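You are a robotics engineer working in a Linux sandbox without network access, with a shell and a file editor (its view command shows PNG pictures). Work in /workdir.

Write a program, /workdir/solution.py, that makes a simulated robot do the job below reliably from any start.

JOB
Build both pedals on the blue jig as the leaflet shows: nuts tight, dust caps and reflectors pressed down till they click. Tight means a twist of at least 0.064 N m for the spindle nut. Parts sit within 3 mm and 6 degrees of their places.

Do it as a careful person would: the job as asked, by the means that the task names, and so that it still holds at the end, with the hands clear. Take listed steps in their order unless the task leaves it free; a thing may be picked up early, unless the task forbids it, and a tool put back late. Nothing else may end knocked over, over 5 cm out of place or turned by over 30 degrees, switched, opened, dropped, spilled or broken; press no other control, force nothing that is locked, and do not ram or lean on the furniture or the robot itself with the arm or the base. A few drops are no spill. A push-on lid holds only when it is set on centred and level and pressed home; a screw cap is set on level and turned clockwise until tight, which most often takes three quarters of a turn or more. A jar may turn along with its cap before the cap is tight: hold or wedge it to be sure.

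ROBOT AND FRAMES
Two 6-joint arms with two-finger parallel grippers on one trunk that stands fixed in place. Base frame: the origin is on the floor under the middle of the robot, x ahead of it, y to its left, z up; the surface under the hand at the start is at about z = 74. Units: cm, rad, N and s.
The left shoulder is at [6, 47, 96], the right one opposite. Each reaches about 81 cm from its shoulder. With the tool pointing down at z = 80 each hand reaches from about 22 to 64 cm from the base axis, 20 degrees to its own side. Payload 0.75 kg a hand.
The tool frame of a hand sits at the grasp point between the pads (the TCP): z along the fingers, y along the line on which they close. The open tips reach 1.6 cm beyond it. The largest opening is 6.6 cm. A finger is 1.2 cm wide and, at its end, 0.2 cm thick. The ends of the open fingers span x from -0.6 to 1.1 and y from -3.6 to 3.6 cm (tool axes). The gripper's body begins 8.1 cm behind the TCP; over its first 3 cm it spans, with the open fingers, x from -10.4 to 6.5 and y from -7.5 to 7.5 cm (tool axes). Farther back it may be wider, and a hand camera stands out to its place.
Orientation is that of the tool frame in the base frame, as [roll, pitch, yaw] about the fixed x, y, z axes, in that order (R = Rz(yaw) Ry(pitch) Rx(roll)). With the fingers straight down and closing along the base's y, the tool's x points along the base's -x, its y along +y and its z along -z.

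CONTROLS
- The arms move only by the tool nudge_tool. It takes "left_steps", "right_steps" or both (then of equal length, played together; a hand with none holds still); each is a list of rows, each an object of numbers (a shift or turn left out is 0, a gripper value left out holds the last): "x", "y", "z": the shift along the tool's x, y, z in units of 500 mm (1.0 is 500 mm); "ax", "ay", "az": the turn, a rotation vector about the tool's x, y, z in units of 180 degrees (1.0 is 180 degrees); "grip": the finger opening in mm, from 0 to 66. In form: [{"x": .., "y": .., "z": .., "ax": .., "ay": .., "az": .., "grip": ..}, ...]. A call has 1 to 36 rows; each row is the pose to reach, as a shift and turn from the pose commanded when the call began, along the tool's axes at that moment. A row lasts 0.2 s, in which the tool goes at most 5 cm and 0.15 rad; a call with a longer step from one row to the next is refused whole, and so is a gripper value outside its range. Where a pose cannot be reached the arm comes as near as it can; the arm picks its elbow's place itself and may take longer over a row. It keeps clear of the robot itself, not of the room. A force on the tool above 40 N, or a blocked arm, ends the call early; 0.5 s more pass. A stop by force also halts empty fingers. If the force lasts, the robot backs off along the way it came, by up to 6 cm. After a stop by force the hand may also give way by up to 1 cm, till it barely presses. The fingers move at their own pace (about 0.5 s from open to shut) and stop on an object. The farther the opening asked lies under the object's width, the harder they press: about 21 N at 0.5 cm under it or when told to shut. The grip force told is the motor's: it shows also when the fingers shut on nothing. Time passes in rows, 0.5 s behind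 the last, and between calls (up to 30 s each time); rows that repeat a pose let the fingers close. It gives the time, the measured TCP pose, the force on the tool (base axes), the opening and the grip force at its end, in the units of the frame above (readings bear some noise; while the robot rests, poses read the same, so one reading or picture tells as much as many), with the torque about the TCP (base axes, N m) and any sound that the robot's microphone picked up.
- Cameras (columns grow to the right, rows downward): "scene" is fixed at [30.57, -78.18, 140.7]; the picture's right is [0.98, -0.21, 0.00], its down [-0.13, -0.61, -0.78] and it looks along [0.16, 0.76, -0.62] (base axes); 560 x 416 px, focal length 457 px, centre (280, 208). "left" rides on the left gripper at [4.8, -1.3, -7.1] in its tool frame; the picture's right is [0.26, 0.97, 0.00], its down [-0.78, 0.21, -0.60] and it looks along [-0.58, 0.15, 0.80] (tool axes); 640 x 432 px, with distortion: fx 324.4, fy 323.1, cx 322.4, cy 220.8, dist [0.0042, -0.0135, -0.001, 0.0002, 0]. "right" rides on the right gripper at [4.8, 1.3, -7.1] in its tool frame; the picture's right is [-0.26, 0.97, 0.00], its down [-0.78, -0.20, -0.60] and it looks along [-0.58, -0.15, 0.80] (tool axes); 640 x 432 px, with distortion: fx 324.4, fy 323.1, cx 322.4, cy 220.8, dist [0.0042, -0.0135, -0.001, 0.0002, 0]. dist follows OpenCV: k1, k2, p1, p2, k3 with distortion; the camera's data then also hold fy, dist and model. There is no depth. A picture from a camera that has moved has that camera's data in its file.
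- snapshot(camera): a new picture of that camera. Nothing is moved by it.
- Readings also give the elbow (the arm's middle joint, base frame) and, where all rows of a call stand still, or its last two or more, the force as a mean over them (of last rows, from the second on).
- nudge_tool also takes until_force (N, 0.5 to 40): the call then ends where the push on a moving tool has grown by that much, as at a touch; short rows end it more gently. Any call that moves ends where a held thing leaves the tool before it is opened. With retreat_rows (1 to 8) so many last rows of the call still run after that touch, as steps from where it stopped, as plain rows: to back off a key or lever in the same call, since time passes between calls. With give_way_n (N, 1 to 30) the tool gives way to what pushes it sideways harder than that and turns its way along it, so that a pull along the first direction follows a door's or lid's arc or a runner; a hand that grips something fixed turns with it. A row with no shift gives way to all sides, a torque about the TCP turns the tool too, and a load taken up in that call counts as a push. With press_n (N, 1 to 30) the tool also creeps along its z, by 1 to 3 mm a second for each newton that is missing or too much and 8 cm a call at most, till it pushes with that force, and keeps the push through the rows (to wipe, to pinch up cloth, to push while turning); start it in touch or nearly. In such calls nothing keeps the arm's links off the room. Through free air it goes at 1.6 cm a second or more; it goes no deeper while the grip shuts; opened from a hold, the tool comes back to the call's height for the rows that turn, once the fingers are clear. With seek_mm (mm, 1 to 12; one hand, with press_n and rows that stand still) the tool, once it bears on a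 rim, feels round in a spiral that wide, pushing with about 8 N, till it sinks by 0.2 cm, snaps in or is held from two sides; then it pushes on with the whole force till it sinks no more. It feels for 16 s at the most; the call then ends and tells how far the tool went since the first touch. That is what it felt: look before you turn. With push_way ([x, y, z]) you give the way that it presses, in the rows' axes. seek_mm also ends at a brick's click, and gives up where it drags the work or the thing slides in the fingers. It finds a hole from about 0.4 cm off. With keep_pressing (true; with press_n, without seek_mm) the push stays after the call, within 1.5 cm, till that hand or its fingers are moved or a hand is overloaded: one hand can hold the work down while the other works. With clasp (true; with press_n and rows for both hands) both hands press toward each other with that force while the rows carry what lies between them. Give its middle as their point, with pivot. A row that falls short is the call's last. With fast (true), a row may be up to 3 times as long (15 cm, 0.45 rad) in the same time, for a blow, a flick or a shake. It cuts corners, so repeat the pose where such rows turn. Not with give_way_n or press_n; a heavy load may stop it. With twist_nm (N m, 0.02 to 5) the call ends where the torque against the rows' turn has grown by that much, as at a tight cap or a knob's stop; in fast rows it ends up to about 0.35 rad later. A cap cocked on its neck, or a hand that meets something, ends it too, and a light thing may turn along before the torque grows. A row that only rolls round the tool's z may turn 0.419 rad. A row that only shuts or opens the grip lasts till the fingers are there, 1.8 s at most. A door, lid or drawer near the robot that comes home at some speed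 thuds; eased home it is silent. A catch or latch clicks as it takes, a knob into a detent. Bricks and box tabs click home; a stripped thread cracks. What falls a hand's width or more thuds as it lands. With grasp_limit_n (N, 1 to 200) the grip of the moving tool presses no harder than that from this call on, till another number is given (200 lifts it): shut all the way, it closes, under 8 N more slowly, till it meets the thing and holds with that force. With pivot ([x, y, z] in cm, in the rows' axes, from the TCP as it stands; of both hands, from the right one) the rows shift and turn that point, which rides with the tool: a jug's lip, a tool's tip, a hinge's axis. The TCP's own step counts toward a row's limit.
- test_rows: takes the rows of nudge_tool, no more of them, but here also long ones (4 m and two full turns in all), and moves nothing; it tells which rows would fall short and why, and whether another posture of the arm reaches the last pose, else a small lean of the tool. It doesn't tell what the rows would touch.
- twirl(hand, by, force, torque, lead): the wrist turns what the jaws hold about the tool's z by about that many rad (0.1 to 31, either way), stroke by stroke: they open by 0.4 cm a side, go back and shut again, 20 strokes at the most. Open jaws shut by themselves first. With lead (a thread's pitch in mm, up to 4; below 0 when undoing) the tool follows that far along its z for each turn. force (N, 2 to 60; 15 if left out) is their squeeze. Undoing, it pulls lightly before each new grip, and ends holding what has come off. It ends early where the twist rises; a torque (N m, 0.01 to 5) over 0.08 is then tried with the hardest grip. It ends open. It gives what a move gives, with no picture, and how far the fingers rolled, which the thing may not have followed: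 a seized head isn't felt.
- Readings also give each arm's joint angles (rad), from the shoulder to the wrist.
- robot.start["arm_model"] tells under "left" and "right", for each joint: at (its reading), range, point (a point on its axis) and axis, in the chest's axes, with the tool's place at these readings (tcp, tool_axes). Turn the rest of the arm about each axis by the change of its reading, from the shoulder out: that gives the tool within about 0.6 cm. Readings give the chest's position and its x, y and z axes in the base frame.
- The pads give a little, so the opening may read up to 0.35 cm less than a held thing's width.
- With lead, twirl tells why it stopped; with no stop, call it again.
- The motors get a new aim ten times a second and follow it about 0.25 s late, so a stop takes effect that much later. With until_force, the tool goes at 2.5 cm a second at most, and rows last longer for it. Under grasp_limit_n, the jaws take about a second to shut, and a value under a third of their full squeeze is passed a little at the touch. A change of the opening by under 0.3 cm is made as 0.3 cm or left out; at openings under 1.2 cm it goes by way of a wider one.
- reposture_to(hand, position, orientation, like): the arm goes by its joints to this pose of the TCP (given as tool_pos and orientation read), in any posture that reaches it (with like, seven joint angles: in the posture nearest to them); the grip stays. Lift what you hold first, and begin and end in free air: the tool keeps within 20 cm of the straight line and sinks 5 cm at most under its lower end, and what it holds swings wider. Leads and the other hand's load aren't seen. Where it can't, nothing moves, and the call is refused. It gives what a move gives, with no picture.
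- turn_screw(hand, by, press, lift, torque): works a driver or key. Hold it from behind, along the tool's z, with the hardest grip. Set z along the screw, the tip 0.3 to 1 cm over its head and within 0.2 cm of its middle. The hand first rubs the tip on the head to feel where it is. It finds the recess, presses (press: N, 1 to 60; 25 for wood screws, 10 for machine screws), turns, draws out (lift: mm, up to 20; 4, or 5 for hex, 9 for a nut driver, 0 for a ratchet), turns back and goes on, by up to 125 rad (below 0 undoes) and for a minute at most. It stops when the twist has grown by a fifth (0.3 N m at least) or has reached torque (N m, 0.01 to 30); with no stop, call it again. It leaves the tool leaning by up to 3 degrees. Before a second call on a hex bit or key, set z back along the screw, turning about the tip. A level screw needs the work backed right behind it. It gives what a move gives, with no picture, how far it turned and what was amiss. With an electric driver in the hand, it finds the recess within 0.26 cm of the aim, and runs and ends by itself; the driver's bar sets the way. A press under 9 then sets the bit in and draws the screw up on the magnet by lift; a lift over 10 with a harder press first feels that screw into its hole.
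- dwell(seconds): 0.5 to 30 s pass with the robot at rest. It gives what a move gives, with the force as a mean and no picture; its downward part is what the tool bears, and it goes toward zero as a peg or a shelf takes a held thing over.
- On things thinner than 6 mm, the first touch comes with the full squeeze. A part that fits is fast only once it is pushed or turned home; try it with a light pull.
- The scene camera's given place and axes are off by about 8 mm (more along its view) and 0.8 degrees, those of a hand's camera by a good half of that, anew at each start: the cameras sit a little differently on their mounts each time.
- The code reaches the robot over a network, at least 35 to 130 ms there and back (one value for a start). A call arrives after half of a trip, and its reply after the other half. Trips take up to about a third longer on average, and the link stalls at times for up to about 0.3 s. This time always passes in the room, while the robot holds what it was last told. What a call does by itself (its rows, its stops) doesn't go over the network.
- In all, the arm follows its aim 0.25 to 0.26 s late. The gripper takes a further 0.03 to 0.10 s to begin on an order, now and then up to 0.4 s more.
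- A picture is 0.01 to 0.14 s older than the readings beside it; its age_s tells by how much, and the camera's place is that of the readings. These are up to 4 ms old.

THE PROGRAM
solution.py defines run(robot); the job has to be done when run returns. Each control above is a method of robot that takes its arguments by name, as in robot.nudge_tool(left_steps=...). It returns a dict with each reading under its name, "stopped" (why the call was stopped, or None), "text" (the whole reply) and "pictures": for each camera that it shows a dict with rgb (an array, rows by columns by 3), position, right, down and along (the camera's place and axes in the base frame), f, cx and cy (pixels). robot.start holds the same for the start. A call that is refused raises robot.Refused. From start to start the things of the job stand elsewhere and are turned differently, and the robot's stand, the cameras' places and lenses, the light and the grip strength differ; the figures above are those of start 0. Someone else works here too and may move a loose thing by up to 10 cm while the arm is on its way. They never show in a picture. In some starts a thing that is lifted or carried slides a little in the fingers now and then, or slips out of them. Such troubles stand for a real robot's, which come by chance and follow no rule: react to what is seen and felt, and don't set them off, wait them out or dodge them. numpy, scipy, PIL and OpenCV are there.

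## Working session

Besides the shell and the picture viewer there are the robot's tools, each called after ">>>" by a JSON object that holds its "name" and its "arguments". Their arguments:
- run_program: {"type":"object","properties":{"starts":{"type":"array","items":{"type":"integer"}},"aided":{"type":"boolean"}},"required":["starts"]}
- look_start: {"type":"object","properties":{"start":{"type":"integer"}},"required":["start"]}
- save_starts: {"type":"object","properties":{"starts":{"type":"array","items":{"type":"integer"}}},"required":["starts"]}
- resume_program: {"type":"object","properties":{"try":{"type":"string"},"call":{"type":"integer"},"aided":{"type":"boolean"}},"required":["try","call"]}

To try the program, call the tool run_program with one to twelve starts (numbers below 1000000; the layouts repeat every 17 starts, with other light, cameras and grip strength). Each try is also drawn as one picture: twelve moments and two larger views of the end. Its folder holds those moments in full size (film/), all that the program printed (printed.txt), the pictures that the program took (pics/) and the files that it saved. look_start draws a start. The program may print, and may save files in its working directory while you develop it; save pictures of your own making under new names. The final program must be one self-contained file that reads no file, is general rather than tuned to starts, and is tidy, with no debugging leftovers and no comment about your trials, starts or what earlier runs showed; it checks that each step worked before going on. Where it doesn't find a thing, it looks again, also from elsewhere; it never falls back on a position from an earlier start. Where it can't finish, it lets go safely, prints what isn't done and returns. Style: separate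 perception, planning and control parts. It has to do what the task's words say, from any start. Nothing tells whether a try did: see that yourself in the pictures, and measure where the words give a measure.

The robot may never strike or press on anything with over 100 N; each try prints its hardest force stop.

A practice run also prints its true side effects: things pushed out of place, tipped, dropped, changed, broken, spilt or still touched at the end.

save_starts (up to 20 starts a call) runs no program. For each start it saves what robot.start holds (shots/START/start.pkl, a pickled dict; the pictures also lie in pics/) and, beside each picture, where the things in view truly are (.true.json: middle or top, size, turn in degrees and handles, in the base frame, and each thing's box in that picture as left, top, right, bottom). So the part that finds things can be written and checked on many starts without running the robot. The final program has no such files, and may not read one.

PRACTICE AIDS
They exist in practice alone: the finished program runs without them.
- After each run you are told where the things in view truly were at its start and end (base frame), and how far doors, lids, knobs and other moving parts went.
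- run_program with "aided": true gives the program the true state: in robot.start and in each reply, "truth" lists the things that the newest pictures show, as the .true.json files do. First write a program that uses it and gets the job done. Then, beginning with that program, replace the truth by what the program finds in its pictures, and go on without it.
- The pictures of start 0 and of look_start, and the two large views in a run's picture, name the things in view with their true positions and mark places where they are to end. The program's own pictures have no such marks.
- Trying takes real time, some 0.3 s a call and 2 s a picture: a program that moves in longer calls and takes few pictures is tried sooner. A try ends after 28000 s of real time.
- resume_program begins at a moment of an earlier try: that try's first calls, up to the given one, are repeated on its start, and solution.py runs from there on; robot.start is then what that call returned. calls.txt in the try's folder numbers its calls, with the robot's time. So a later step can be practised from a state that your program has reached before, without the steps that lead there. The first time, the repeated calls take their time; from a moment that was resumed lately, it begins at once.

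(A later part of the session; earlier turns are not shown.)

View /workdir/tmp/a.png

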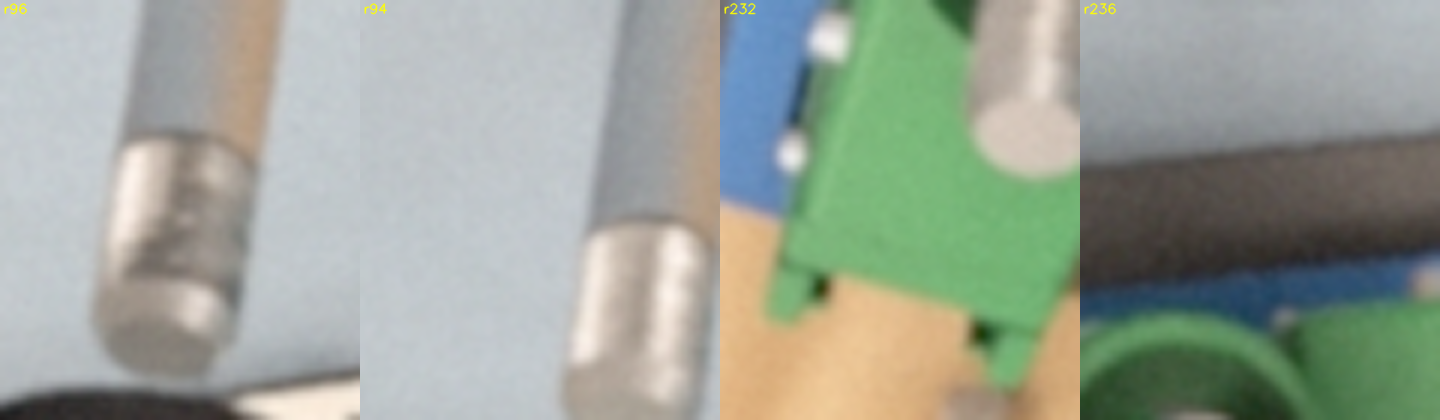

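```bash
cd /workdir; ls; wc -l src/*.py dev/*.py; cat src/p0_head.py src/p1_shape.py src/p2_things.py
```

```text
dev
mk.sh
pics
runs
shots
solution.py
src
start0
tmp
    85 src/p0_head.py
   100 src/p1_shape.py
    79 src/p2_things.py
   114 src/p3_filter.py
   216 src/p4_view.py
   133 src/p5_hand.py
   137 src/p7_arm.py
    21 dev/an1.py
    13 dev/an2.py
    10 dev/an3.py
    30 dev/an4.py
    16 dev/an5.py
    15 dev/an6.py
    12 dev/an7.py
    18 dev/an8.py
    17 dev/an9.py
    86 dev/base0.py
    73 dev/e0.py
    27 dev/e1.py
    19 dev/e2.py
    23 dev/f1.py
    26 dev/f10.py
    20 dev/f2.py
    24 dev/f3.py
    16 dev/f4.py
    29 dev/f5.py
    24 dev/f6.py
    28 dev/f7.py
    28 dev/f8.py
    16 dev/f9.py
    73 dev/geo.py
    21 dev/jigpos.py
    26 dev/k1.py
    18 dev/k2.py
     6 dev/k3.py
     7 dev/k4.py
    18 dev/k5.py
    30 dev/lib.py
    40 dev/rec.py
    15 dev/sheet.py
    21 dev/vs.py
    41 dev/x2.py
    32 dev/x3.py
    26 dev/x4.py
    24 dev/x5.py
    33 dev/x6.py
    40 dev/x7.py
    22 dev/x8.py
    38 dev/x9.py
    16 dev/zoom.py
  2002 total
"""Builds two platform pedals on the blue jig, in the order of the leaflet.

Perception fits solid models of the things to the edges in the pictures and keeps their poses,
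with the errors of arms and cameras, in one Kalman filter. Planning picks grasps that the arms
reach without touching anything else. Control brings the soft arms to those poses.
Lengths are in cm, angles in rad, forces in N.
"""
import itertools
import math

import cv2
import numpy as np
from scipy.spatial import ConvexHull
from scipy.spatial.transform import Rotation

# ======================================================================================
# Geometry
# ======================================================================================

DEG = math.pi / 180
EX, EY, EZ = np.eye(3)


def turn(vector):
    """The rotation matrix of a rotation vector."""
    return cv2.Rodrigues(np.asarray(vector, float))[0]


def turn_vector(matrix):
    return Rotation.from_matrix(matrix).as_rotvec()


def rx(angle):
    return turn(EX * angle)


def ry(angle):
    return turn(EY * angle)


def rz(angle):
    return turn(EZ * angle)


def pose(position=(0, 0, 0), axes=None):
    result = np.eye(4)
    result[:3, 3] = position
    if axes is not None:
        result[:3, :3] = axes
    return result


def inverse(frame):
    return pose(-frame[:3, :3].T @ frame[:3, 3], frame[:3, :3].T)


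def apply(frame, points):
    return np.asarray(points, float) @ frame[:3, :3].T + frame[:3, 3]


def shifted(frame, shift):
    return pose(frame[:3, 3] + shift, frame[:3, :3])


def skew(v):
    return np.array([[0, -v[2], v[1]], [v[2], 0, -v[0]], [-v[1], v[0], 0]])


def unit(v):
    return v / np.maximum(np.linalg.norm(v, axis=-1, keepdims=True), 1e-12)


def wrap(angle, period=2 * math.pi):
    return (angle + period / 2) % period - period / 2


def angle_between(a, b):
    return math.acos(np.clip(unit(a) @ unit(b), -1, 1))


def twist_about(point, axes=np.eye(3)):
    """Maps a shift of a point and a turn about it, both along axes, to a twist about the origin."""
    return np.block([[axes, skew(point) @ axes], [np.zeros((3, 3)), axes]])


# ======================================================================================
# Perception: solid models
# ======================================================================================

COLOURS = dict(
    table=(135, 148, 158), wood=(205, 160, 105), jig=(35, 85, 150), socket=(10, 30, 70),
    plate=(62, 56, 55), screw=(205, 198, 190), green=(40, 115, 55), bore=(18, 58, 28),
    orange=(215, 120, 25), black=(42, 40, 40), finger=(44, 40, 38), steel=(165, 158, 150),
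    white=(212, 200, 182), blue=(55, 80, 150), red=(190, 55, 50), brass=(185, 140, 30),
    nut=(100, 96, 94), hole=(60, 54, 48), shiny=(170, 165, 160))
COLOUR_ID = {name: k for k, name in enumerate(COLOURS)}
CREASED = [COLOUR_ID['green'], COLOUR_ID['jig']]


def colour_features(rgb):
    """Log brightness and two log colour ratios: their steps hardly depend on the light."""
    mix = np.array([[0.2, 0.2, 0.2], [0.71, -0.71, 0], [0.41, 0.41, -0.82]], np.float32)
    return np.log(np.asarray(rgb, np.float32) + 35) @ mix.T


NOMINAL = colour_features(list(COLOURS.values()))


def box(x, y, z, colour):
    """A solid from its three ranges; a single number stands for a range about zero."""
    ranges = [r if np.ndim(r) else (-r, r) for r in (x, y, z)]
    return np.array(list(itertools.product(*ranges)), float), colour


def cylinder(radius, z, colour, at=(0, 0), sides=24):
    """An upright cylinder, or with two radii a cone."""
    angles = (np.arange(sides) + 0.5) * 2 * math.pi / sides
    rims = [np.column_stack([at[0] + r * np.cos(angles), at[1] + r * np.sin(angles), np.full(sides, h)])
            for r, h in zip(np.broadcast_to(radius, 2), z)]
    return np.vstack(rims), colour


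def bands(height, *rings):
    """A flat ring whose faces show (radius, colour) bands from the outside in."""
    return [cylinder(r, (-0.003 * k, height + 0.003 * k), c) for k, (r, c) in enumerate(rings)]


class Shape:
    """A rigid thing made of coloured convex solids. Only the first `outlined` of them give edges."""

    def __init__(self, solids, outlined=None):
        self.points = np.vstack([points for points, _ in solids])
        self.colours = np.array([COLOUR_ID[colour] for _, colour in solids])
        self.centres = np.array([(p.min(0) + p.max(0)) / 2 for p, _ in solids])
        self.radii = np.array([np.linalg.norm(p - c, axis=1).max() for (p, _), c in zip(solids, self.centres)])
        self.planes, ends, sides, owners, first = [], [], [], [], 0
        for k, (points, _) in enumerate(solids):
            hull = ConvexHull(points)
            self.planes.append(np.unique(hull.equations.round(6), axis=0))
            for f, corner in np.ndindex(hull.neighbors.shape):
                g = hull.neighbors[f, corner]
                normals = hull.equations[[f, g], :3]
                if f < g and normals[0] @ normals[1] < 0.9999 and (outlined is None or k < outlined):
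                    ends.append(first + np.delete(hull.simplices[f], corner))
                    sides.append(normals)
                    owners.append(k)
            first += len(points)
        self.ends = np.array(ends, int).reshape(-1, 2)
        self.sides = np.array(sides).reshape(-1, 2, 3)
        self.owners = np.array(owners, int)
        self.sharp = np.sum(self.sides[:, 0] * self.sides[:, 1], axis=1) < 0.7

    def visible_edges(self, eye):
        """The outlines and sharp edges that face the eye."""
        facing = np.einsum('ijk,ik->ij', self.sides, eye - self.points[self.ends[:, 0]]) > 0
        return np.flatnonzero((facing[:, 0] != facing[:, 1]) | (self.sharp & facing.all(1)))

    def cast(self, eye, rays):
        """Distance, solid and face where each unit ray from the eye first hits."""
        depth, solid, face = np.full(len(rays), np.inf), np.zeros(len(rays), int), np.zeros(len(rays), int)
        offsets = self.centres - eye
        along = rays @ offsets.T
        near = (np.sum(offsets ** 2, axis=1) - along ** 2 < self.radii ** 2) & (along > -self.radii)
        for k in np.flatnonzero(near.any(0)):
            which, planes = np.flatnonzero(near[:, k]), self.planes[k]
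            slope = rays[which] @ planes[:, :3].T
            slope[slope == 0] = 1e-12
            reach = -(planes[:, :3] @ eye + planes[:, 3]) / slope
            entries = np.where(slope < 0, reach, -np.inf)
            entry = entries.max(1)
            hit = (entry < np.where(slope > 0, reach, np.inf).min(1)) & (entry > 0) & (entry < depth[which])
            depth[which[hit]], solid[which[hit]], face[which[hit]] = entry[hit], k, entries.argmax(1)[hit]
        return depth, solid, face

    def distance(self, points, limit=3.0):
        """How far each point lies outside the shape: a lower bound, good up to limit."""
        result = np.full(len(points), limit)
        near = np.linalg.norm(points[:, None] - self.centres, axis=2) < self.radii + limit
        for k in np.flatnonzero(near.any(0)):
            which, planes = near[:, k], self.planes[k]
            outside = (points[which] @ planes[:, :3].T + planes[:, 3]).max(1)
            result[which] = np.minimum(result[which], outside)
        return result


TABLE = 74.0
TRAY_HEIGHT = 1.4
JIG_TOP = 3.1
SOCKET_Y = 6.8
PEG_HEIGHT = 0.9
SPINDLE_LENGTH = 12.6
BODY_HEIGHT = 8.8
FRAME_TOP = 8.31
CHANNEL_X = 4.3
REFLECTOR_LENGTH = 6.2
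CAP_HEIGHT = 2.0
FINGER_TIP = 1.6

# Where the left tray holds its parts, from the middle of its row of rings; the right one mirrors it.
TRAY_PLACES = {'spindle': (15.2, -8.7, 0), 'seal': (0, -8.7, PEG_HEIGHT), 'inner bearing': (0, -2.9, PEG_HEIGHT),
               'outer bearing': (0, 2.9, PEG_HEIGHT), 'washer': (0, 8.7, PEG_HEIGHT), 'nut': (7.2, -8.7, PEG_HEIGHT),
               'reflector 1': (7.2, 3.1, 0), 'reflector 2': (7.2, 8.9, 0)}


def tray_shape(side):
    solids = [box((-3.47, 19.42), (-12.34 * side, 12.56 * side), (-TRAY_HEIGHT, 0), 'wood'),
              cylinder(1.7, (0, 0.37), 'white', (15.26, 4.32 * side)),
              cylinder(0.5, (0, 2.4), 'white', (15.26, 4.32 * side), 8)]
    for name, (x, y, z) in TRAY_PLACES.items():
        y *= side
        if z:
            solids.append(cylinder(0.6, (0, z - 0.01), 'steel', (x, y), 8))
        else:
            half_x, half_y, top = (1.3, 1.4, 1.5) if name == 'spindle' else (1.1, 0.7, 1.4)
            solids.append(box((x - half_x, x + half_x), (y - half_y, y + half_y), (0, top), 'wood'))
    return Shape(solids, outlined=2)


def jig_shape():
    solids = [box(3.59, 10.81, (0, 0.5), 'plate'), box(1.83, 9.2, (0.5, JIG_TOP), 'jig')]
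    for end in (-1, 1):
        solids.append(box(0.77, (end * SOCKET_Y - 0.89, end * SOCKET_Y + 0.89), (1, JIG_TOP + 0.003), 'socket'))
        solids += [cylinder(0.44, (0.1, 0.56), 'screw', (x, end * 10.01), 12) for x in (-2.81, 2.81)]
    return Shape(solids)


def body_shape():
    """The pedal body, with its barrel along z and its channels at the ends of x."""
    solids = [cylinder(1.28, (0, 1.55), 'green'), cylinder((1.28, 0.91), (1.55, 2.6), 'green'),
              cylinder(0.91, (2.6, 6.4), 'green'), cylinder((0.91, 1.03), (6.4, 7.25), 'green'),
              cylinder(1.03, (7.25, BODY_HEIGHT), 'green'), cylinder(0.87, (8.3, BODY_HEIGHT + 0.003), 'bore')]
    for end in (-1, 1):
        for x, y, z in (((1.03, 4), 0.99, (7.48, FRAME_TOP)), ((1.03, 4), 0.99, (0.69, 1.47)),
                        ((0.9, 3.5), 0.28, (4.11, 4.87)), ((3.45, 4), 0.99, (1.47, 7.48)),
                        ((4, 4.75), 0.75, (1.45, 2)), ((4, 4.75), (0.75, 0.99), (1.45, FRAME_TOP)),
                        ((4, 4.75), (-0.75, -0.99), (1.45, FRAME_TOP)), ((4.6, 4.75), (0.56, 0.75), (2, FRAME_TOP)),
                        ((4.6, 4.75), (-0.56, -0.75), (2, FRAME_TOP))):
            solids.append(box(end * np.array(x), y, z, 'green'))
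    return Shape(solids)


def finger_shape(side):
    """One finger in the tool's axes, with the gap shut; its wedge gives edges and its root only hides."""
    wedge = [(x, y, FINGER_TIP) for x in (-0.17, 0.82) for y in (0, 0.18)]
    wedge += [(-1.79, 0.44, -3), (-1.79, 2.18, -3), (1.32, 0.44, -3), (1.74, 2.18, -3)]
    root = [(-1.6, 0.42, -2.4), (1.6, 0.42, -2.4), (-1.6, 2.0, -2.4), (1.7, 2.1, -2.4), (2.6, 0.5, -3.2),
            (2.7, 2.9, -3.2), (0, 3.4, -4), (2.7, 0.8, -8), (2.7, 3.6, -8), (-3.4, 0.8, -8), (-3.4, 3.6, -8)]
    return Shape([(np.array(points) * [1, side, 1], 'finger') for points in (wedge, root)], outlined=1)


SHAPES = {
    'spindle': Shape([cylinder(0.69, (0, 1.2), 'shiny'), box(0.7, 0.8, (1.2, 2.05), 'nut'), cylinder(1.05, (2.05, 2.35), 'shiny'),
                      cylinder(0.59, (2.35, 3.3), 'shiny'), cylinder((0.59, 0.36), (3.3, 10), 'shiny'),
                      cylinder(0.36, (10, SPINDLE_LENGTH), 'shiny')]),
    'seal': Shape(bands(0.3, (1.08, 'black'))),
    'inner bearing': Shape(bands(0.5, (1.07, 'steel'), (0.93, 'blue'), (0.73, 'steel'), (0.59, 'hole'))),
    'outer bearing': Shape(bands(0.5, (0.83, 'steel'), (0.68, 'red'), (0.53, 'steel'), (0.39, 'hole'))),
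    'washer': Shape(bands(0.2, (0.8, 'brass'), (0.38, 'steel'))),
    'nut': Shape([cylinder(0.74, (0, 0.6), 'nut', sides=6)]),
    'cap': Shape([cylinder((1.26, 1.21), (0, CAP_HEIGHT), 'black')]),
    'reflector': Shape([box(0.21, 0.64, (0, 5.6), 'orange'), box(0.22, 0.66, (5.6, REFLECTOR_LENGTH), 'black')]),
    'body': body_shape()}
```

```bash
cd /workdir; cat src/p3_filter.py src/p4_view.py
```

```text
# ======================================================================================
# Perception: the filter of poses
# ======================================================================================

class Belief:
    """The joint covariance of all uncertain poses and errors; each member owns some of its rows."""

    def __init__(self):
        self.cov = np.zeros((0, 0))
        self.members = []

    def add(self, member, sigmas):
        first = len(self.cov)
        self.cov = np.pad(self.cov, (0, len(sigmas)))
        rows = slice(first, len(self.cov))
        self.cov[rows, rows] = np.diag(np.square(sigmas))
        self.members.append(member)
        return rows

    def zero(self):
        return np.zeros(len(self.cov))

    def commit(self, delta, information):
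        for member in self.members:
            member.correct(delta[member.rows])
        cov = np.linalg.solve(np.eye(len(delta)) + self.cov @ information, self.cov)
        self.cov = (cov + cov.T) / 2

    def observe(self, rows, errors, sigmas):
        """Takes in measurements: rows times the change of the belief should be errors."""
        rows = np.atleast_2d(rows) / np.reshape(sigmas, (-1, 1))
        gain = np.linalg.solve(rows @ self.cov @ rows.T + np.eye(len(rows)), np.atleast_1d(errors) / sigmas)
        self.commit(self.cov @ rows.T @ gain, rows.T @ rows)


def spread(shift, angle):
    """Six standard deviations from a shift and a turn in degrees, each one number or three."""
    return np.concatenate([np.broadcast_to(shift, 3), np.broadcast_to(angle, 3) * DEG])


class Frame:
    """An uncertain pose in a parent frame, or in the base frame."""

    def __init__(self, belief, parent, local, sigmas):
        self.belief, self.parent, self.local = belief, parent, local
        self.rows = belief.add(self, sigmas)

    def corrected(self, delta):
        return pose(self.local[:3, 3] + delta[:3], turn(delta[3:]) @ self.local[:3, :3])

    def correct(self, delta):
        self.local = self.corrected(delta)

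    def placed(self, delta):
        """The pose in the base frame under a change of the belief, and its twist per row."""
        above, jacobian = self.parent.placed(delta) if self.parent else (np.eye(4), np.zeros((6, len(delta))))
        result = above @ self.corrected(delta[self.rows])
        jacobian[:, self.rows] += twist_about(result[:3, 3], above[:3, :3])
        return result, jacobian

    @property
    def pose(self):
        return self.parent.pose @ self.local if self.parent else self.local

    @property
    def position(self):
        return self.pose[:3, 3]

    @property
    def axis(self):
        return self.pose[:3, 2]

    def seen_from(self, other):
        """The pose in another frame, and its shift and turn there per row of the belief."""
        (own, jacobian), (above, carried) = self.placed(self.belief.zero()), other.placed(self.belief.zero())
        return inverse(above) @ own, np.linalg.solve(twist_about(own[:3, 3], above[:3, :3]), jacobian - carried)

    def doubt(self, other):
        """The standard deviations of the pose in another frame."""
        rows = self.seen_from(other)[1]
        return np.sqrt(np.maximum(np.sum(rows @ self.belief.cov * rows, axis=1), 0))

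    def loosen(self, sigmas, axes=None):
        """Adds doubt along the parent's axes, or along other axes of the base frame."""
        above = self.parent.pose[:3, :3] if self.parent else np.eye(3)
        change = np.kron(np.eye(2), np.eye(3) if axes is None else above.T @ axes)
        self.belief.cov[self.rows, self.rows] += change @ np.diag(np.square(sigmas)) @ change.T

    def reset(self, parent, local, sigmas, axes=None):
        """Forgets what was known and starts from a new pose."""
        self.parent, self.local = parent, local
        self.belief.cov[self.rows] = 0
        self.belief.cov[:, self.rows] = 0
        self.loosen(sigmas, axes)

    def attach(self, parent):
        """Keeps the pose and what is known of it, but moves with another parent from now on."""
        zero, cov = self.belief.zero(), self.belief.cov
        own, jacobian = self.placed(zero)
        above, carried = parent.placed(zero) if parent else (np.eye(4), 0)
        change = np.eye(len(zero))
        change[self.rows] = np.linalg.solve(twist_about(own[:3, 3], above[:3, :3]), jacobian - carried)
        self.belief.cov = change @ cov @ change.T
        self.parent, self.local = parent, inverse(above) @ own


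class Thing(Frame):
    """A frame with a shape that the cameras can see."""

    def __init__(self, belief, name, shape, parent, local, sigmas):
        super().__init__(belief, parent, local, sigmas)
        self.name, self.shape = name, shape


# ======================================================================================
# Perception: fitting the models to a picture
# ======================================================================================

class Outline:
    """Points along the edges that a thing should show, with the colour step expected across each."""

    def __init__(self, thing, points, normals, steps, creases):
        self.thing, self.points, self.normals, self.steps, self.creases = thing, points, normals, steps, creases
        self.targets = self.strengths = self.residuals = np.zeros(len(points))

    def support(self):
        """The share of the outline that the picture bears out."""
        weights = np.where(self.creases, 0.3, 1.0)
        found = np.minimum(2 * self.strengths, 1) * (np.abs(self.residuals) < 1.5)
        return float(weights @ found / (weights.sum() + 3))


class View:
    """One picture, the frame of the camera that took it and the things that may show in it."""

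    def __init__(self, picture, camera, things):
        self.rgb, self.camera, self.things, self.belief = picture['rgb'], camera, things, camera.belief
        self.focal = np.array([picture['f'], picture.get('fy', picture['f'])])
        self.centre = np.array([picture['cx'], picture['cy']])
        self.dist = np.array(picture.get('dist', np.zeros(5)), float)
        self.size = np.array(self.rgb.shape[1::-1])
        self.features = colour_features(self.rgb)
        self.slopes = {}

    def _distort(self, flat):
        k1, k2, p1, p2, k3 = self.dist
        x, y = flat[..., 0], flat[..., 1]
        r2 = np.minimum(x * x + y * y, 2.5)
        tangent = np.stack([2 * p1 * x * y + p2 * (r2 + 2 * x * x), p1 * (r2 + 2 * y * y) + 2 * p2 * x * y], -1)
        return flat * (1 + r2 * (k1 + r2 * (k2 + r2 * k3)))[..., None] + tangent

    def project(self, local):
        """Pixels of points given in the camera's frame."""
        return self._distort(local[..., :2] / np.maximum(local[..., 2:], 0.5)) * self.focal + self.centre

    def rays(self, pixels):
        """Unit rays in the camera's frame through pixels."""
        seen = flat = (pixels - self.centre) / self.focal
        for _ in range(2):
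            flat = flat + seen - self._distort(flat)
        return unit(np.concatenate([flat, np.ones_like(flat[..., :1])], -1))

    def pixels(self, points):
        """Pixels of points given in the base frame."""
        return self.project(apply(inverse(self.camera.pose), points))

    def inside(self, pixels, margin=3):
        return np.all((pixels > margin) & (pixels < self.size - 1 - margin), axis=-1)

    def on_level(self, pixels, height):
        """Where the rays through pixels meet a level plane."""
        camera = self.camera.pose
        rays = self.rays(np.asarray(pixels, float)) @ camera[:3, :3].T
        return camera[:3, 3] + rays * ((height - camera[2, 3]) / np.minimum(rays[..., 2:], -1e-3))

    def cast(self, pixels, delta):
        """Depth, thing (-1 for none), solid, face and colour that the models show at pixels."""
        rays, camera = self.rays(pixels), self.camera.placed(delta)[0]
        depth, hits = np.full(len(rays), np.inf), np.full((4, len(rays)), -1)
        hits[3] = COLOUR_ID['table']
        for k, thing in enumerate(self.things):
            eye = inverse(thing.placed(delta)[0]) @ camera
            reach, solid, face = thing.shape.cast(eye[:3, 3], rays @ eye[:3, :3].T)
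            nearer = reach < depth
            depth[nearer] = reach[nearer]
            hits[:, nearer] = np.stack([np.full(len(rays), k), solid, face, thing.shape.colours[solid]])[:, nearer]
        return (depth, *hits)

    def _edge_points(self, thing, camera, delta, spacing):
        """Evenly spaced points on a thing's edges within the picture, with their solids and normals."""
        shape, local = thing.shape, inverse(camera) @ thing.placed(delta)[0]
        edges = shape.visible_edges(inverse(local)[:3, 3])
        ends = shape.points[shape.ends[edges]]
        lengths = np.linalg.norm(np.diff(self.project(apply(local, ends)), axis=1)[:, 0], axis=1).clip(1e-6, 900)
        total = np.concatenate([[0], np.cumsum(lengths)])
        marks = np.arange(spacing / 2, total[-1], spacing)
        edge = np.searchsorted(total, marks) - 1
        share = ((marks - total[edge]) / lengths[edge])[:, None]
        points = ends[edge, 0] * (1 - share) + ends[edge, 1] * share
        seen = apply(local, points)
        pixels = self.project(seen)
        tangents = unit(self.project(apply(local, points + 0.01 * unit(ends[edge, 1] - ends[edge, 0]))) - pixels)
        keep = self.inside(pixels) & (seen[:, 2] > 2)
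        return [a[keep] for a in (points, pixels, tangents[:, ::-1] * [1, -1], np.linalg.norm(seen, axis=1),
                                  shape.owners[edges[edge]])]

    def outlines(self, things, delta, spacing=3.0):
        """The outlines of things as the camera should see them, without their hidden stretches."""
        camera = self.camera.placed(delta)[0]
        parts = [self._edge_points(thing, camera, delta, spacing) for thing in things]
        points, pixels, normals, depths, solids = map(np.concatenate, zip(*parts))
        owners = np.repeat([self.things.index(thing) for thing in things], [len(part[0]) for part in parts])
        probes = pixels + np.array([-0.5, 0.5, -1.6, 1.6])[:, None, None] * normals
        reach, thing, solid, face, colour = (a.reshape(4, -1) for a in self.cast(probes.reshape(-1, 2), delta))
        own = ((thing == owners) & (solid == solids) & (np.abs(reach - depths) < 0.03 * depths))[:2]
        covered = (reach[:2] < depths - 0.03 * depths).any(0)
        crease = colour[2] == colour[3]
        broken = (np.abs(np.minimum(reach[0], 999) - np.minimum(reach[1], 999)) > 0.3) | (own.all(0) & (face[0] != face[1]))
        usable = own.any(0) & ~covered & (colour[:2] == colour[2:]).all(0)
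        usable &= ~crease | (broken & np.isin(colour[2], CREASED))
        crease |= (colour[2:] == COLOUR_ID['shiny']).any(0)
        outward = np.where(own[0], 1.0, -1.0)[:, None]
        steps = np.where(crease[:, None], [0.2, 0, 0], (NOMINAL[colour[3]] - NOMINAL[colour[2]]) * outward)
        chosen = [(one, usable & (owners == self.things.index(one))) for one in things]
        return [Outline(one, points[k], (normals * outward)[k], steps[k], crease[k]) for one, k in chosen if k.sum() >= 5]

    def _slopes(self, scale):
        """Colour steps to the right and downward, blurred to a scale."""
        if scale not in self.slopes:
            blurred = cv2.GaussianBlur(self.features, (0, 0), scale) * (2.5 * math.hypot(scale, 1.2) / 8)
            self.slopes[scale] = [cv2.Sobel(blurred, -1, 1, 0), cv2.Sobel(blurred, -1, 0, 1)]
        return self.slopes[scale]

    def _response(self, outline, pixels, scale):
        """How well the colour steps at pixels (points by trials by 2) match those of the outline."""
        where = np.ascontiguousarray(pixels, np.float32)
        right, down = (cv2.remap(s, where, None, cv2.INTER_LINEAR) for s in self._slopes(scale))
        normals, size = outline.normals[:, None, None].astype(np.float32), np.linalg.norm(outline.steps, axis=1)[:, None]
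        across = right * normals[..., 0] + down * normals[..., 1]
        along = np.einsum('ijk,ik->ij', across, (outline.steps / size).astype(np.float32))
        along = np.where(outline.creases[:, None], np.linalg.norm(across, axis=2), np.maximum(along, 0))
        purity = along ** 2 / (np.sum(right ** 2 + down ** 2, axis=2) + 4e-4)
        return along, np.minimum(along / (0.6 * size), 1) * purity

    def _motion(self, outline, delta):
        """The outline's pixels, their change with a twist of the thing, and that twist per row."""
        (camera, carried), (place, jacobian) = self.camera.placed(delta), outline.thing.placed(delta)
        points = apply(place, outline.points)
        x, y, z = (local := apply(inverse(camera), points)).T
        slope = np.array([[1 / z, 0 * z, -x / z ** 2], [0 * z, 1 / z, -y / z ** 2]]).transpose(2, 0, 1)
        slope = slope * self.focal[:, None] @ camera[:3, :3].T
        return self.project(local), np.concatenate([slope, np.cross(points[:, None], slope)], 2), jacobian - carried

    def _match(self, outline, delta, reach):
        """Looks along each normal for the nearest edge of the right colours."""
        pixels = self._motion(outline, delta)[0]
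        offsets = np.arange(-reach - 1, reach + 1.1, 0.5)
        along, score = self._response(outline, pixels[:, None] + offsets[:, None] * outline.normals[:, None], 0.8)
        peaks = (along[:, 2:-2] >= along[:, 1:-3]) & (along[:, 2:-2] > along[:, 3:-1])
        best = np.argmax(score[:, 2:-2] * peaks * np.exp(-(offsets[2:-2] / reach) ** 2), axis=1) + 2
        rows = np.arange(len(best))
        before, peak, after = (along[rows, best + k] for k in (-2, 0, 2))
        fine = np.clip((before - after) / np.minimum(2 * (before - 2 * peak + after), -1e-6), -0.5, 0.5)
        outline.targets = np.sum(pixels * outline.normals, axis=1) + offsets[best] + fine
        outline.strengths = score[rows, best] * peaks[rows, best - 2]

    def _step(self, outlines, delta, tolerance):
        """One robust Gauss-Newton step; each outline may lie a little in- or outside its true edge."""
        information, pull = np.zeros_like(self.belief.cov), np.zeros_like(delta)
        for outline in outlines:
            pixels, motion, twist = self._motion(outline, delta)
            outline.residuals = outline.targets - np.sum(pixels * outline.normals, axis=1)
            weights = outline.strengths * np.where(outline.creases, 0.4, 1) / (1 + (outline.residuals / tolerance) ** 2) ** 2
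            weights = weights / (0.6 ** 2 * (1 + weights.sum() / 40))
            rows = np.column_stack([np.einsum('ij,ijk->ik', outline.normals, motion), outline.residuals, np.ones(len(weights))])
            sums = rows.T @ (rows * weights[:, None])
            sums = sums[:7, :7] - np.outer(sums[:7, 7], sums[7, :7]) / (sums[7, 7] + 1 / 0.4 ** 2)
            information += twist.T @ sums[:6, :6] @ twist
            pull += twist.T @ sums[:6, 6]
        cov = self.belief.cov
        return np.linalg.solve(np.eye(len(delta)) + cov @ information, cov @ (pull + information @ delta)), information

    def _search(self, outlines, rng):
        """Tries many poses that the belief allows, from coarse to fine, and returns the best."""
        zero = self.belief.zero()
        values, vectors = np.linalg.eigh(self.belief.cov)
        root = vectors * np.sqrt(np.maximum(values, 0))
        every = max(1, sum(len(o.points) for o in outlines) // 200)
        few = [Outline(o.thing, *(a[::every] for a in (o.points, o.normals, o.steps, o.creases))) for o in outlines]
        starts, motions = zip(*[(p, m @ (t @ root)) for p, m, t in (self._motion(o, zero) for o in few)])
        stacked = np.concatenate(motions).reshape(-1, len(zero))
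        _, sizes, modes = np.linalg.svd(stacked / math.sqrt(len(stacked) / 2), full_matrices=False)
        modes, sizes = modes[:7], sizes[:7]
        best, width = np.zeros((1, len(sizes))), 1.4 * sizes[0]
        while width > 1.5:
            scale = float(2 ** np.clip(round(math.log2(width / 4)), 0, 3))
            trials = best[rng.integers(len(best), size=700)]
            trials[1:] += rng.normal(size=(699, len(sizes))) * np.minimum(width / np.maximum(sizes, 1e-6), 1.2)
            score = -0.003 * np.sum(trials ** 2, axis=1) * sum(len(o.points) for o in few)
            for outline, start, motion in zip(few, starts, motions):
                pixels = start[:, None] + (motion @ modes.T @ trials.T).transpose(0, 2, 1)
                score += np.where(outline.creases, 0.3, 1) @ self._response(outline, pixels, scale)[1]
            best, width = trials[np.argsort(-score)[:8]], width / 2.2
        return root @ modes.T @ best[0]

    def match(self, things, seed=0):
        """The change of the belief that fits things best, its information and the fitted outlines."""
        delta, information = self.belief.zero(), np.zeros_like(self.belief.cov)
        outlines = self.outlines(things, delta) if things else []
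        if outlines:
            delta = self._search(outlines, np.random.default_rng(seed))
            for passes in (((7, 4.0), (5, 2.5)), ((4, 1.8), (3, 1.3), (2, 1.0))):
                outlines = self.outlines(things, delta)
                for reach, tolerance in passes:
                    for outline in outlines:
                        self._match(outline, delta, reach)
                    for _ in range(2):
                        delta, information = self._step(outlines, delta, tolerance)
        return delta, information, outlines

    def fit(self, things, least=0.45):
        """Fits things together and, if the picture bears them out, takes the fit into the belief."""
        delta, information, self.fitted = self.match(things)
        counts = [len(outline.points) for outline in self.fitted]
        support = np.dot(counts, [outline.support() for outline in self.fitted]) / max(sum(counts), 1)
        if support >= least:
            self.belief.commit(delta, information)
        return support
```

```bash
cd /workdir; cat src/p5_hand.py src/p7_arm.py
```

```text
# ======================================================================================
# Perception: where the hands truly are
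# ======================================================================================

class Kinematics:
    """An arm's joints and its tool pose, from the shoulder. side is 1 on the left and -1 on the right."""

    UPPER, FORE, HAND = np.array([5.955, 0, 30]), 30.0, 19.973
    LOW = np.array([-2.9, -1.75, 0.42, -2.95, 0.1, -2.98])
    HIGH = np.array([2.9, 1.19, 3.0, 2.95, 2.12, 2.98])

    def __init__(self, side):
        self.sign = -side

    def forward(self, q):
        """The tool's pose, and a point on each joint's axis with that axis."""
        waist = rz(self.sign * q[0])
        elbow = waist @ ry(q[1]) @ self.UPPER
        forearm = waist @ ry(q[1] + q[2])
        wrist = elbow + self.FORE * forearm[:, 2]
        rolled = forearm @ rz(self.sign * q[3])
        axes = rolled @ ry(q[4]) @ rz(self.sign * q[5])
        points = np.array([0 * EZ, 0 * EZ, elbow, wrist, wrist, wrist])
        lines = np.array([self.sign * EZ, waist[:, 1], waist[:, 1], self.sign * forearm[:, 2], rolled[:, 1],
                          self.sign * axes[:, 2]])
        return pose(wrist + self.HAND * axes[:, 2], axes), points, lines

    def jacobian(self, q, offset=(0, 0, 0)):
        """Shift and turn per joint of a point that rides on the tool."""
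        tool, points, lines = self.forward(q)
        return np.vstack([np.cross(lines, apply(tool, offset) - points).T, lines.T])

    def solve(self, tool):
        """The joint angles, elbow up, that bring the tool to a pose or stretch the arm toward it."""
        wrist = tool[:3, 3] - self.HAND * tool[:3, 2]
        upper, crank = math.hypot(*self.UPPER), math.atan2(self.UPPER[0], self.UPPER[2])
        bend = math.acos(min(1, max(-1, (wrist @ wrist - upper ** 2 - self.FORE ** 2) / (2 * upper * self.FORE))))
        waist = math.atan2(wrist[1], wrist[0])
        lean = math.atan2(math.hypot(*wrist[:2]), wrist[2])
        lean -= math.atan2(self.FORE * math.sin(bend), upper + self.FORE * math.cos(bend))
        m = (rz(waist) @ ry(lean + bend)).T @ tool[:3, :3]
        return np.array([self.sign * waist, lean - crank, bend + crank, self.sign * math.atan2(m[1, 2], m[0, 2]),
                         math.acos(min(1, max(-1, m[2, 2]))), self.sign * math.atan2(m[2, 1], -m[2, 0])])

    def allows(self, q):
        return bool(np.all(q > self.LOW) and np.all(q < self.HIGH))


class Links:
    """The joints' readings with their unknown offsets, as a frame of the belief."""

    def __init__(self, base, kinematics):
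        self.base, self.kinematics = base, kinematics
        self.reading, self.offsets = np.zeros(6), np.zeros(6)
        self.rows = base.belief.add(self, np.array([0.8, 0.8, 0.8, 2.0, 1.5, 4.0]) * DEG)

    def correct(self, delta):
        self.offsets = self.offsets + delta

    def placed(self, delta):
        above, jacobian = self.base.placed(delta)
        tool, points, lines = self.kinematics.forward(self.reading + self.offsets + delta[self.rows])
        lines = lines @ above[:3, :3].T
        jacobian[:, self.rows] = np.vstack([np.cross(apply(above, points), lines).T, lines.T])
        return above @ tool, jacobian

    @property
    def pose(self):
        return self.base.pose @ self.kinematics.forward(self.reading + self.offsets)[0]


def camera_pose(picture):
    axes = np.column_stack([picture['right'], picture['down'], picture['along']])
    return pose(picture['position'], Rotation.from_matrix(axes).as_matrix())


class Hand:
    """The true tool, fingers and camera of one arm, as the readings and the pictures tell them."""

    SLACK = spread(0.05, 0.12)

    def __init__(self, belief, name, start):
        self.name, self.side = name, 1 if name == 'left' else -1
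        self.kinematics = Kinematics(self.side)
        self.shoulder = np.array(start['arm_model'][name]['point'][1]) + start['chest position']
        self.links = Links(Frame(belief, None, pose(self.shoulder), spread(0.4, 0.4)), self.kinematics)
        self.flange = Frame(belief, self.links, pose(), spread(0.1, 0.2))
        self.tool = Frame(belief, self.flange, pose(), self.SLACK)
        self.mount = inverse(self._reading(start)) @ camera_pose(start['pictures'][name])
        self.camera = Frame(belief, self.tool, self.mount, spread(0.4, 0.4))
        self.fingers = [Thing(belief, 'finger', finger_shape(s), self.tool, pose(), spread(0, 0)) for s in (-1, 1)]
        self.read_pose, self.gap, self.squeeze, self.force = self._reading(start), 0.0, 0.0, np.zeros(3)
        self.read(start)

    def _reading(self, reply):
        return pose(reply[self.name + '_tool_pos'], Rotation.from_euler('xyz', reply[self.name + '_orientation']).as_matrix())

    def read(self, reply):
        self.gap, self.squeeze = reply[self.name + '_finger_gap'], reply[self.name + '_gripper_force']
        self.force = np.array(reply[self.name + '_ft_force'], float)
        for finger, s in zip(self.fingers, (-1, 1)):
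            finger.reset(self.tool, pose(EY * s * self.gap / 2), spread([0, 0.02, 0], 0))
        self.moved_to(self._reading(reply))

    def moved_to(self, reading):
        """Takes a new reading; what the last pictures told about the slack fades with the way gone."""
        way = np.linalg.norm(reading[:3, 3] - self.read_pose[:3, 3]) / 25 + 0.002
        way += np.linalg.norm(turn_vector(reading[:3, :3] @ self.read_pose[:3, :3].T))
        keep, tool = math.exp(-way), self.tool
        tool.local = pose(keep * tool.local[:3, 3], turn(keep * turn_vector(tool.local[:3, :3])))
        tool.belief.cov[tool.rows] *= keep
        tool.belief.cov[:, tool.rows] *= keep
        tool.loosen(self.SLACK * math.sqrt(1 - keep ** 2))
        self.read_pose = reading
        self.links.reading = self.kinematics.solve(shifted(reading, -self.shoulder))

    @property
    def joints(self):
        return self.links.reading

    def joints_for(self, tool):
        """The readings at which the true tool has a pose."""
        local = inverse(self.links.base.pose) @ tool @ inverse(self.flange.local @ self.tool.local)
        return self.kinematics.solve(local) - self.links.offsets

    def tool_at(self, joints):
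        local = self.kinematics.forward(joints + self.links.offsets)[0]
        return self.links.base.pose @ local @ self.flange.local @ self.tool.local

    def reaches(self, tool):
        return self.kinematics.allows(self.joints_for(tool))


# ======================================================================================
# Control: moving one soft arm
# ======================================================================================

def blend(start, end, share):
    """The pose that lies a share of the way from start to end."""
    rotation = turn(share * turn_vector(end[:3, :3] @ start[:3, :3].T)) @ start[:3, :3]
    return pose(start[:3, 3] + share * (end[:3, 3] - start[:3, 3]), rotation)


def steps_between(start, end, shift, angle):
    far = np.linalg.norm(end[:3, 3] - start[:3, 3]) / shift
    return max(1, math.ceil(max(far, np.linalg.norm(turn_vector(end[:3, :3] @ start[:3, :3].T)) / angle)))


class Arm:
    """Moves a hand. Every joint trails its command by its sag and friction, so the command leads it by that much."""

    STIFFNESS = np.array([43.0, 265.0, 227.0, 78.0, 37.0, 10.4])

    def __init__(self, robot, hand):
        self.robot, self.hand, self.kinematics = robot, hand, hand.kinematics
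        self.command = hand.read_pose
        self.heading = np.zeros(6)
        self.learned = {-1: np.zeros(6), 1: np.zeros(6)}
        self.reply = {}

    def _band(self, q, heading):
        """The lead at which each joint starts to move in its heading; for a heading of 0, its sag."""
        _, points, lines = self.kinematics.forward(q)
        centres = np.array([points[2] / 2, (points[2] + points[3]) / 2, points[3] + 8 * self.kinematics.sign * lines[5]])
        shoulder = np.sum(np.cross(centres, -EZ) @ lines[1]) * 0.088
        elbow = np.sum(np.cross(centres[1:] - points[2], -EZ) @ lines[2]) * 0.088
        sag = np.array([0, -2.4 - 2.25 * shoulder, -1.6 * elbow, 0, -3.5, 0]) / 1000
        friction = np.array([3, 6.5 + abs(shoulder), 6, 0.5, 0.7, 1]) / 1000
        ahead, back = (1 + heading) / 2, (1 - heading) / 2
        return sag + heading * friction + ahead * self.learned[1] + back * self.learned[-1]

    def _send(self, commands, grip, options):
        """Plays joint commands as rows; tells whether the call ran to its end."""
        poses = [self.command]
        for q in commands:
            last, target = poses[-1], shifted(self.kinematics.forward(q)[0], self.hand.shoulder)
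            count = steps_between(last, target, 4.8, 0.145)
            poses += [blend(last, target, (k + 1) / count) for k in range(count)]
        for first in range(1, len(poses), 36):
            rows = []
            for target in poses[first:first + 36]:
                local = inverse(self.command) @ target
                values = np.concatenate([local[:3, 3] / 50, turn_vector(local[:3, :3]) / math.pi])
                rows.append(dict(zip(('x', 'y', 'z', 'ax', 'ay', 'az'), map(float, values))))
                if grip is not None:
                    rows[-1]['grip'] = float(np.clip(10 * grip, 0, 66))
            self.reply = self.robot.nudge_tool(**{self.hand.name + '_steps': rows}, **options)
            self.hand.read(self.reply)
            self.command = target
            if self.reply['stopped'] or any('out of reach' in key for key in self.reply):
                self._take_up_command()
                return False
        return True

    def _take_up_command(self):
        """After a call that ended early the command is unknown, so it is set anew where the arm stands."""
        self.heading = np.zeros(6)
        self.swing_command(self.hand.joints + self._band(self.hand.joints, self.heading))

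    def swing_command(self, q):
        target = shifted(self.kinematics.forward(q)[0], self.hand.shoulder)
        self.reply = self.robot.reposture_to(
            hand=self.hand.name, position=target[:3, 3].tolist(), like=np.insert(q, 2, 0.0).tolist(),
            orientation=Rotation.from_matrix(target[:3, :3]).as_euler('xyz').tolist())
        self.hand.read(self.reply)
        self.command = target

    def follow(self, path, grip=None, rest=1, free=True, push=0, **options):
        """Takes the joints through a path of readings; in free air it learns from where they end."""
        start = previous = self.hand.joints
        commands = []
        for q in path:
            self.heading = np.where(np.abs(q - previous) > 2e-4, np.sign(q - previous), self.heading)
            commands.append(q + self._band(q, self.heading) + push)
            previous = q
        done = self._send(commands + commands[-1:] * rest, grip, options)
        if done and free:
            miss = np.clip(previous - self.hand.joints, -0.01, 0.01) * ((self.hand.joints - start) * self.heading > 0.01)
            for way in (-1, 1):
                self.learned[way] += np.where(self.heading == way, miss * [0.1, 0.3, 0.1, 0.03, 0.05, 0.03], 0)
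        return done

    @property
    def commanded(self):
        return self.kinematics.solve(shifted(self.command, -self.hand.shoulder))

    def line(self, target, step=2.5):
        """Joint readings along the straight way of the true tool to a pose."""
        start = self.hand.tool.pose
        count = steps_between(start, target, step, step * 0.045)
        return [self.hand.joints_for(blend(start, target, (k + 1) / count)) for k in range(count)]

    def arc(self, joints):
        """Joint readings along the way on which all joints turn evenly to others."""
        start = self.hand.joints
        count = math.ceil(np.abs(joints - start) @ [14, 12, 10, 6, 7, 6] + 0.01)
        return [start + (joints - start) * (k + 1) / count for k in range(count)]

    def move(self, target, step=2.5, **options):
        return self.follow(self.line(target, step), **options)

    def grip(self, opening, rows=1, **options):
        """Opens or shuts the fingers while the arm keeps its command."""
        return self._send([self.commanded] * rows, opening, options)

    def edge(self, point, across, down=0.0, wiggle=0.0):
        """One small step of a point of the tool, on top of the command. Waist and wrist take it across,
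        since they have little friction; the whole arm takes it down."""
        q, command = self.hand.joints, self.commanded
        jacobian = self.kinematics.jacobian(q, point)

        def sideways(shift):
            columns = jacobian[:2] * [1, 0, 0.15, 0.4, 1, 0]
            return columns.T @ np.linalg.solve(columns @ columns.T + np.eye(2), shift) * [1, 0, 0.15, 0.4, 1, 0]

        step = sideways(across)
        if down:
            sink = np.linalg.solve(jacobian.T @ jacobian + 0.002 * np.eye(6), -down * jacobian[2])
            self.heading = np.sign(sink)
            slack = (self._band(q, self.heading) - (command - q))[1] * self.heading[1]
            step += sink + np.eye(6)[1] * max(slack - 0.004, 0) * self.heading[1]
        loop = [sideways(wiggle * np.array([math.cos(a), math.sin(a)])) for a in np.arange(6) * math.pi / 3] if wiggle else []
        return self._send([command + step + extra for extra in loop + [0]], None, {})

    def pressing(self, point):
        """How far the command lies below a point of the tool, beyond what sag and friction take."""
        q = self.hand.joints
        return -self.kinematics.jacobian(q, point)[2] @ (self.commanded - q - self._band(q, self.heading))
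```

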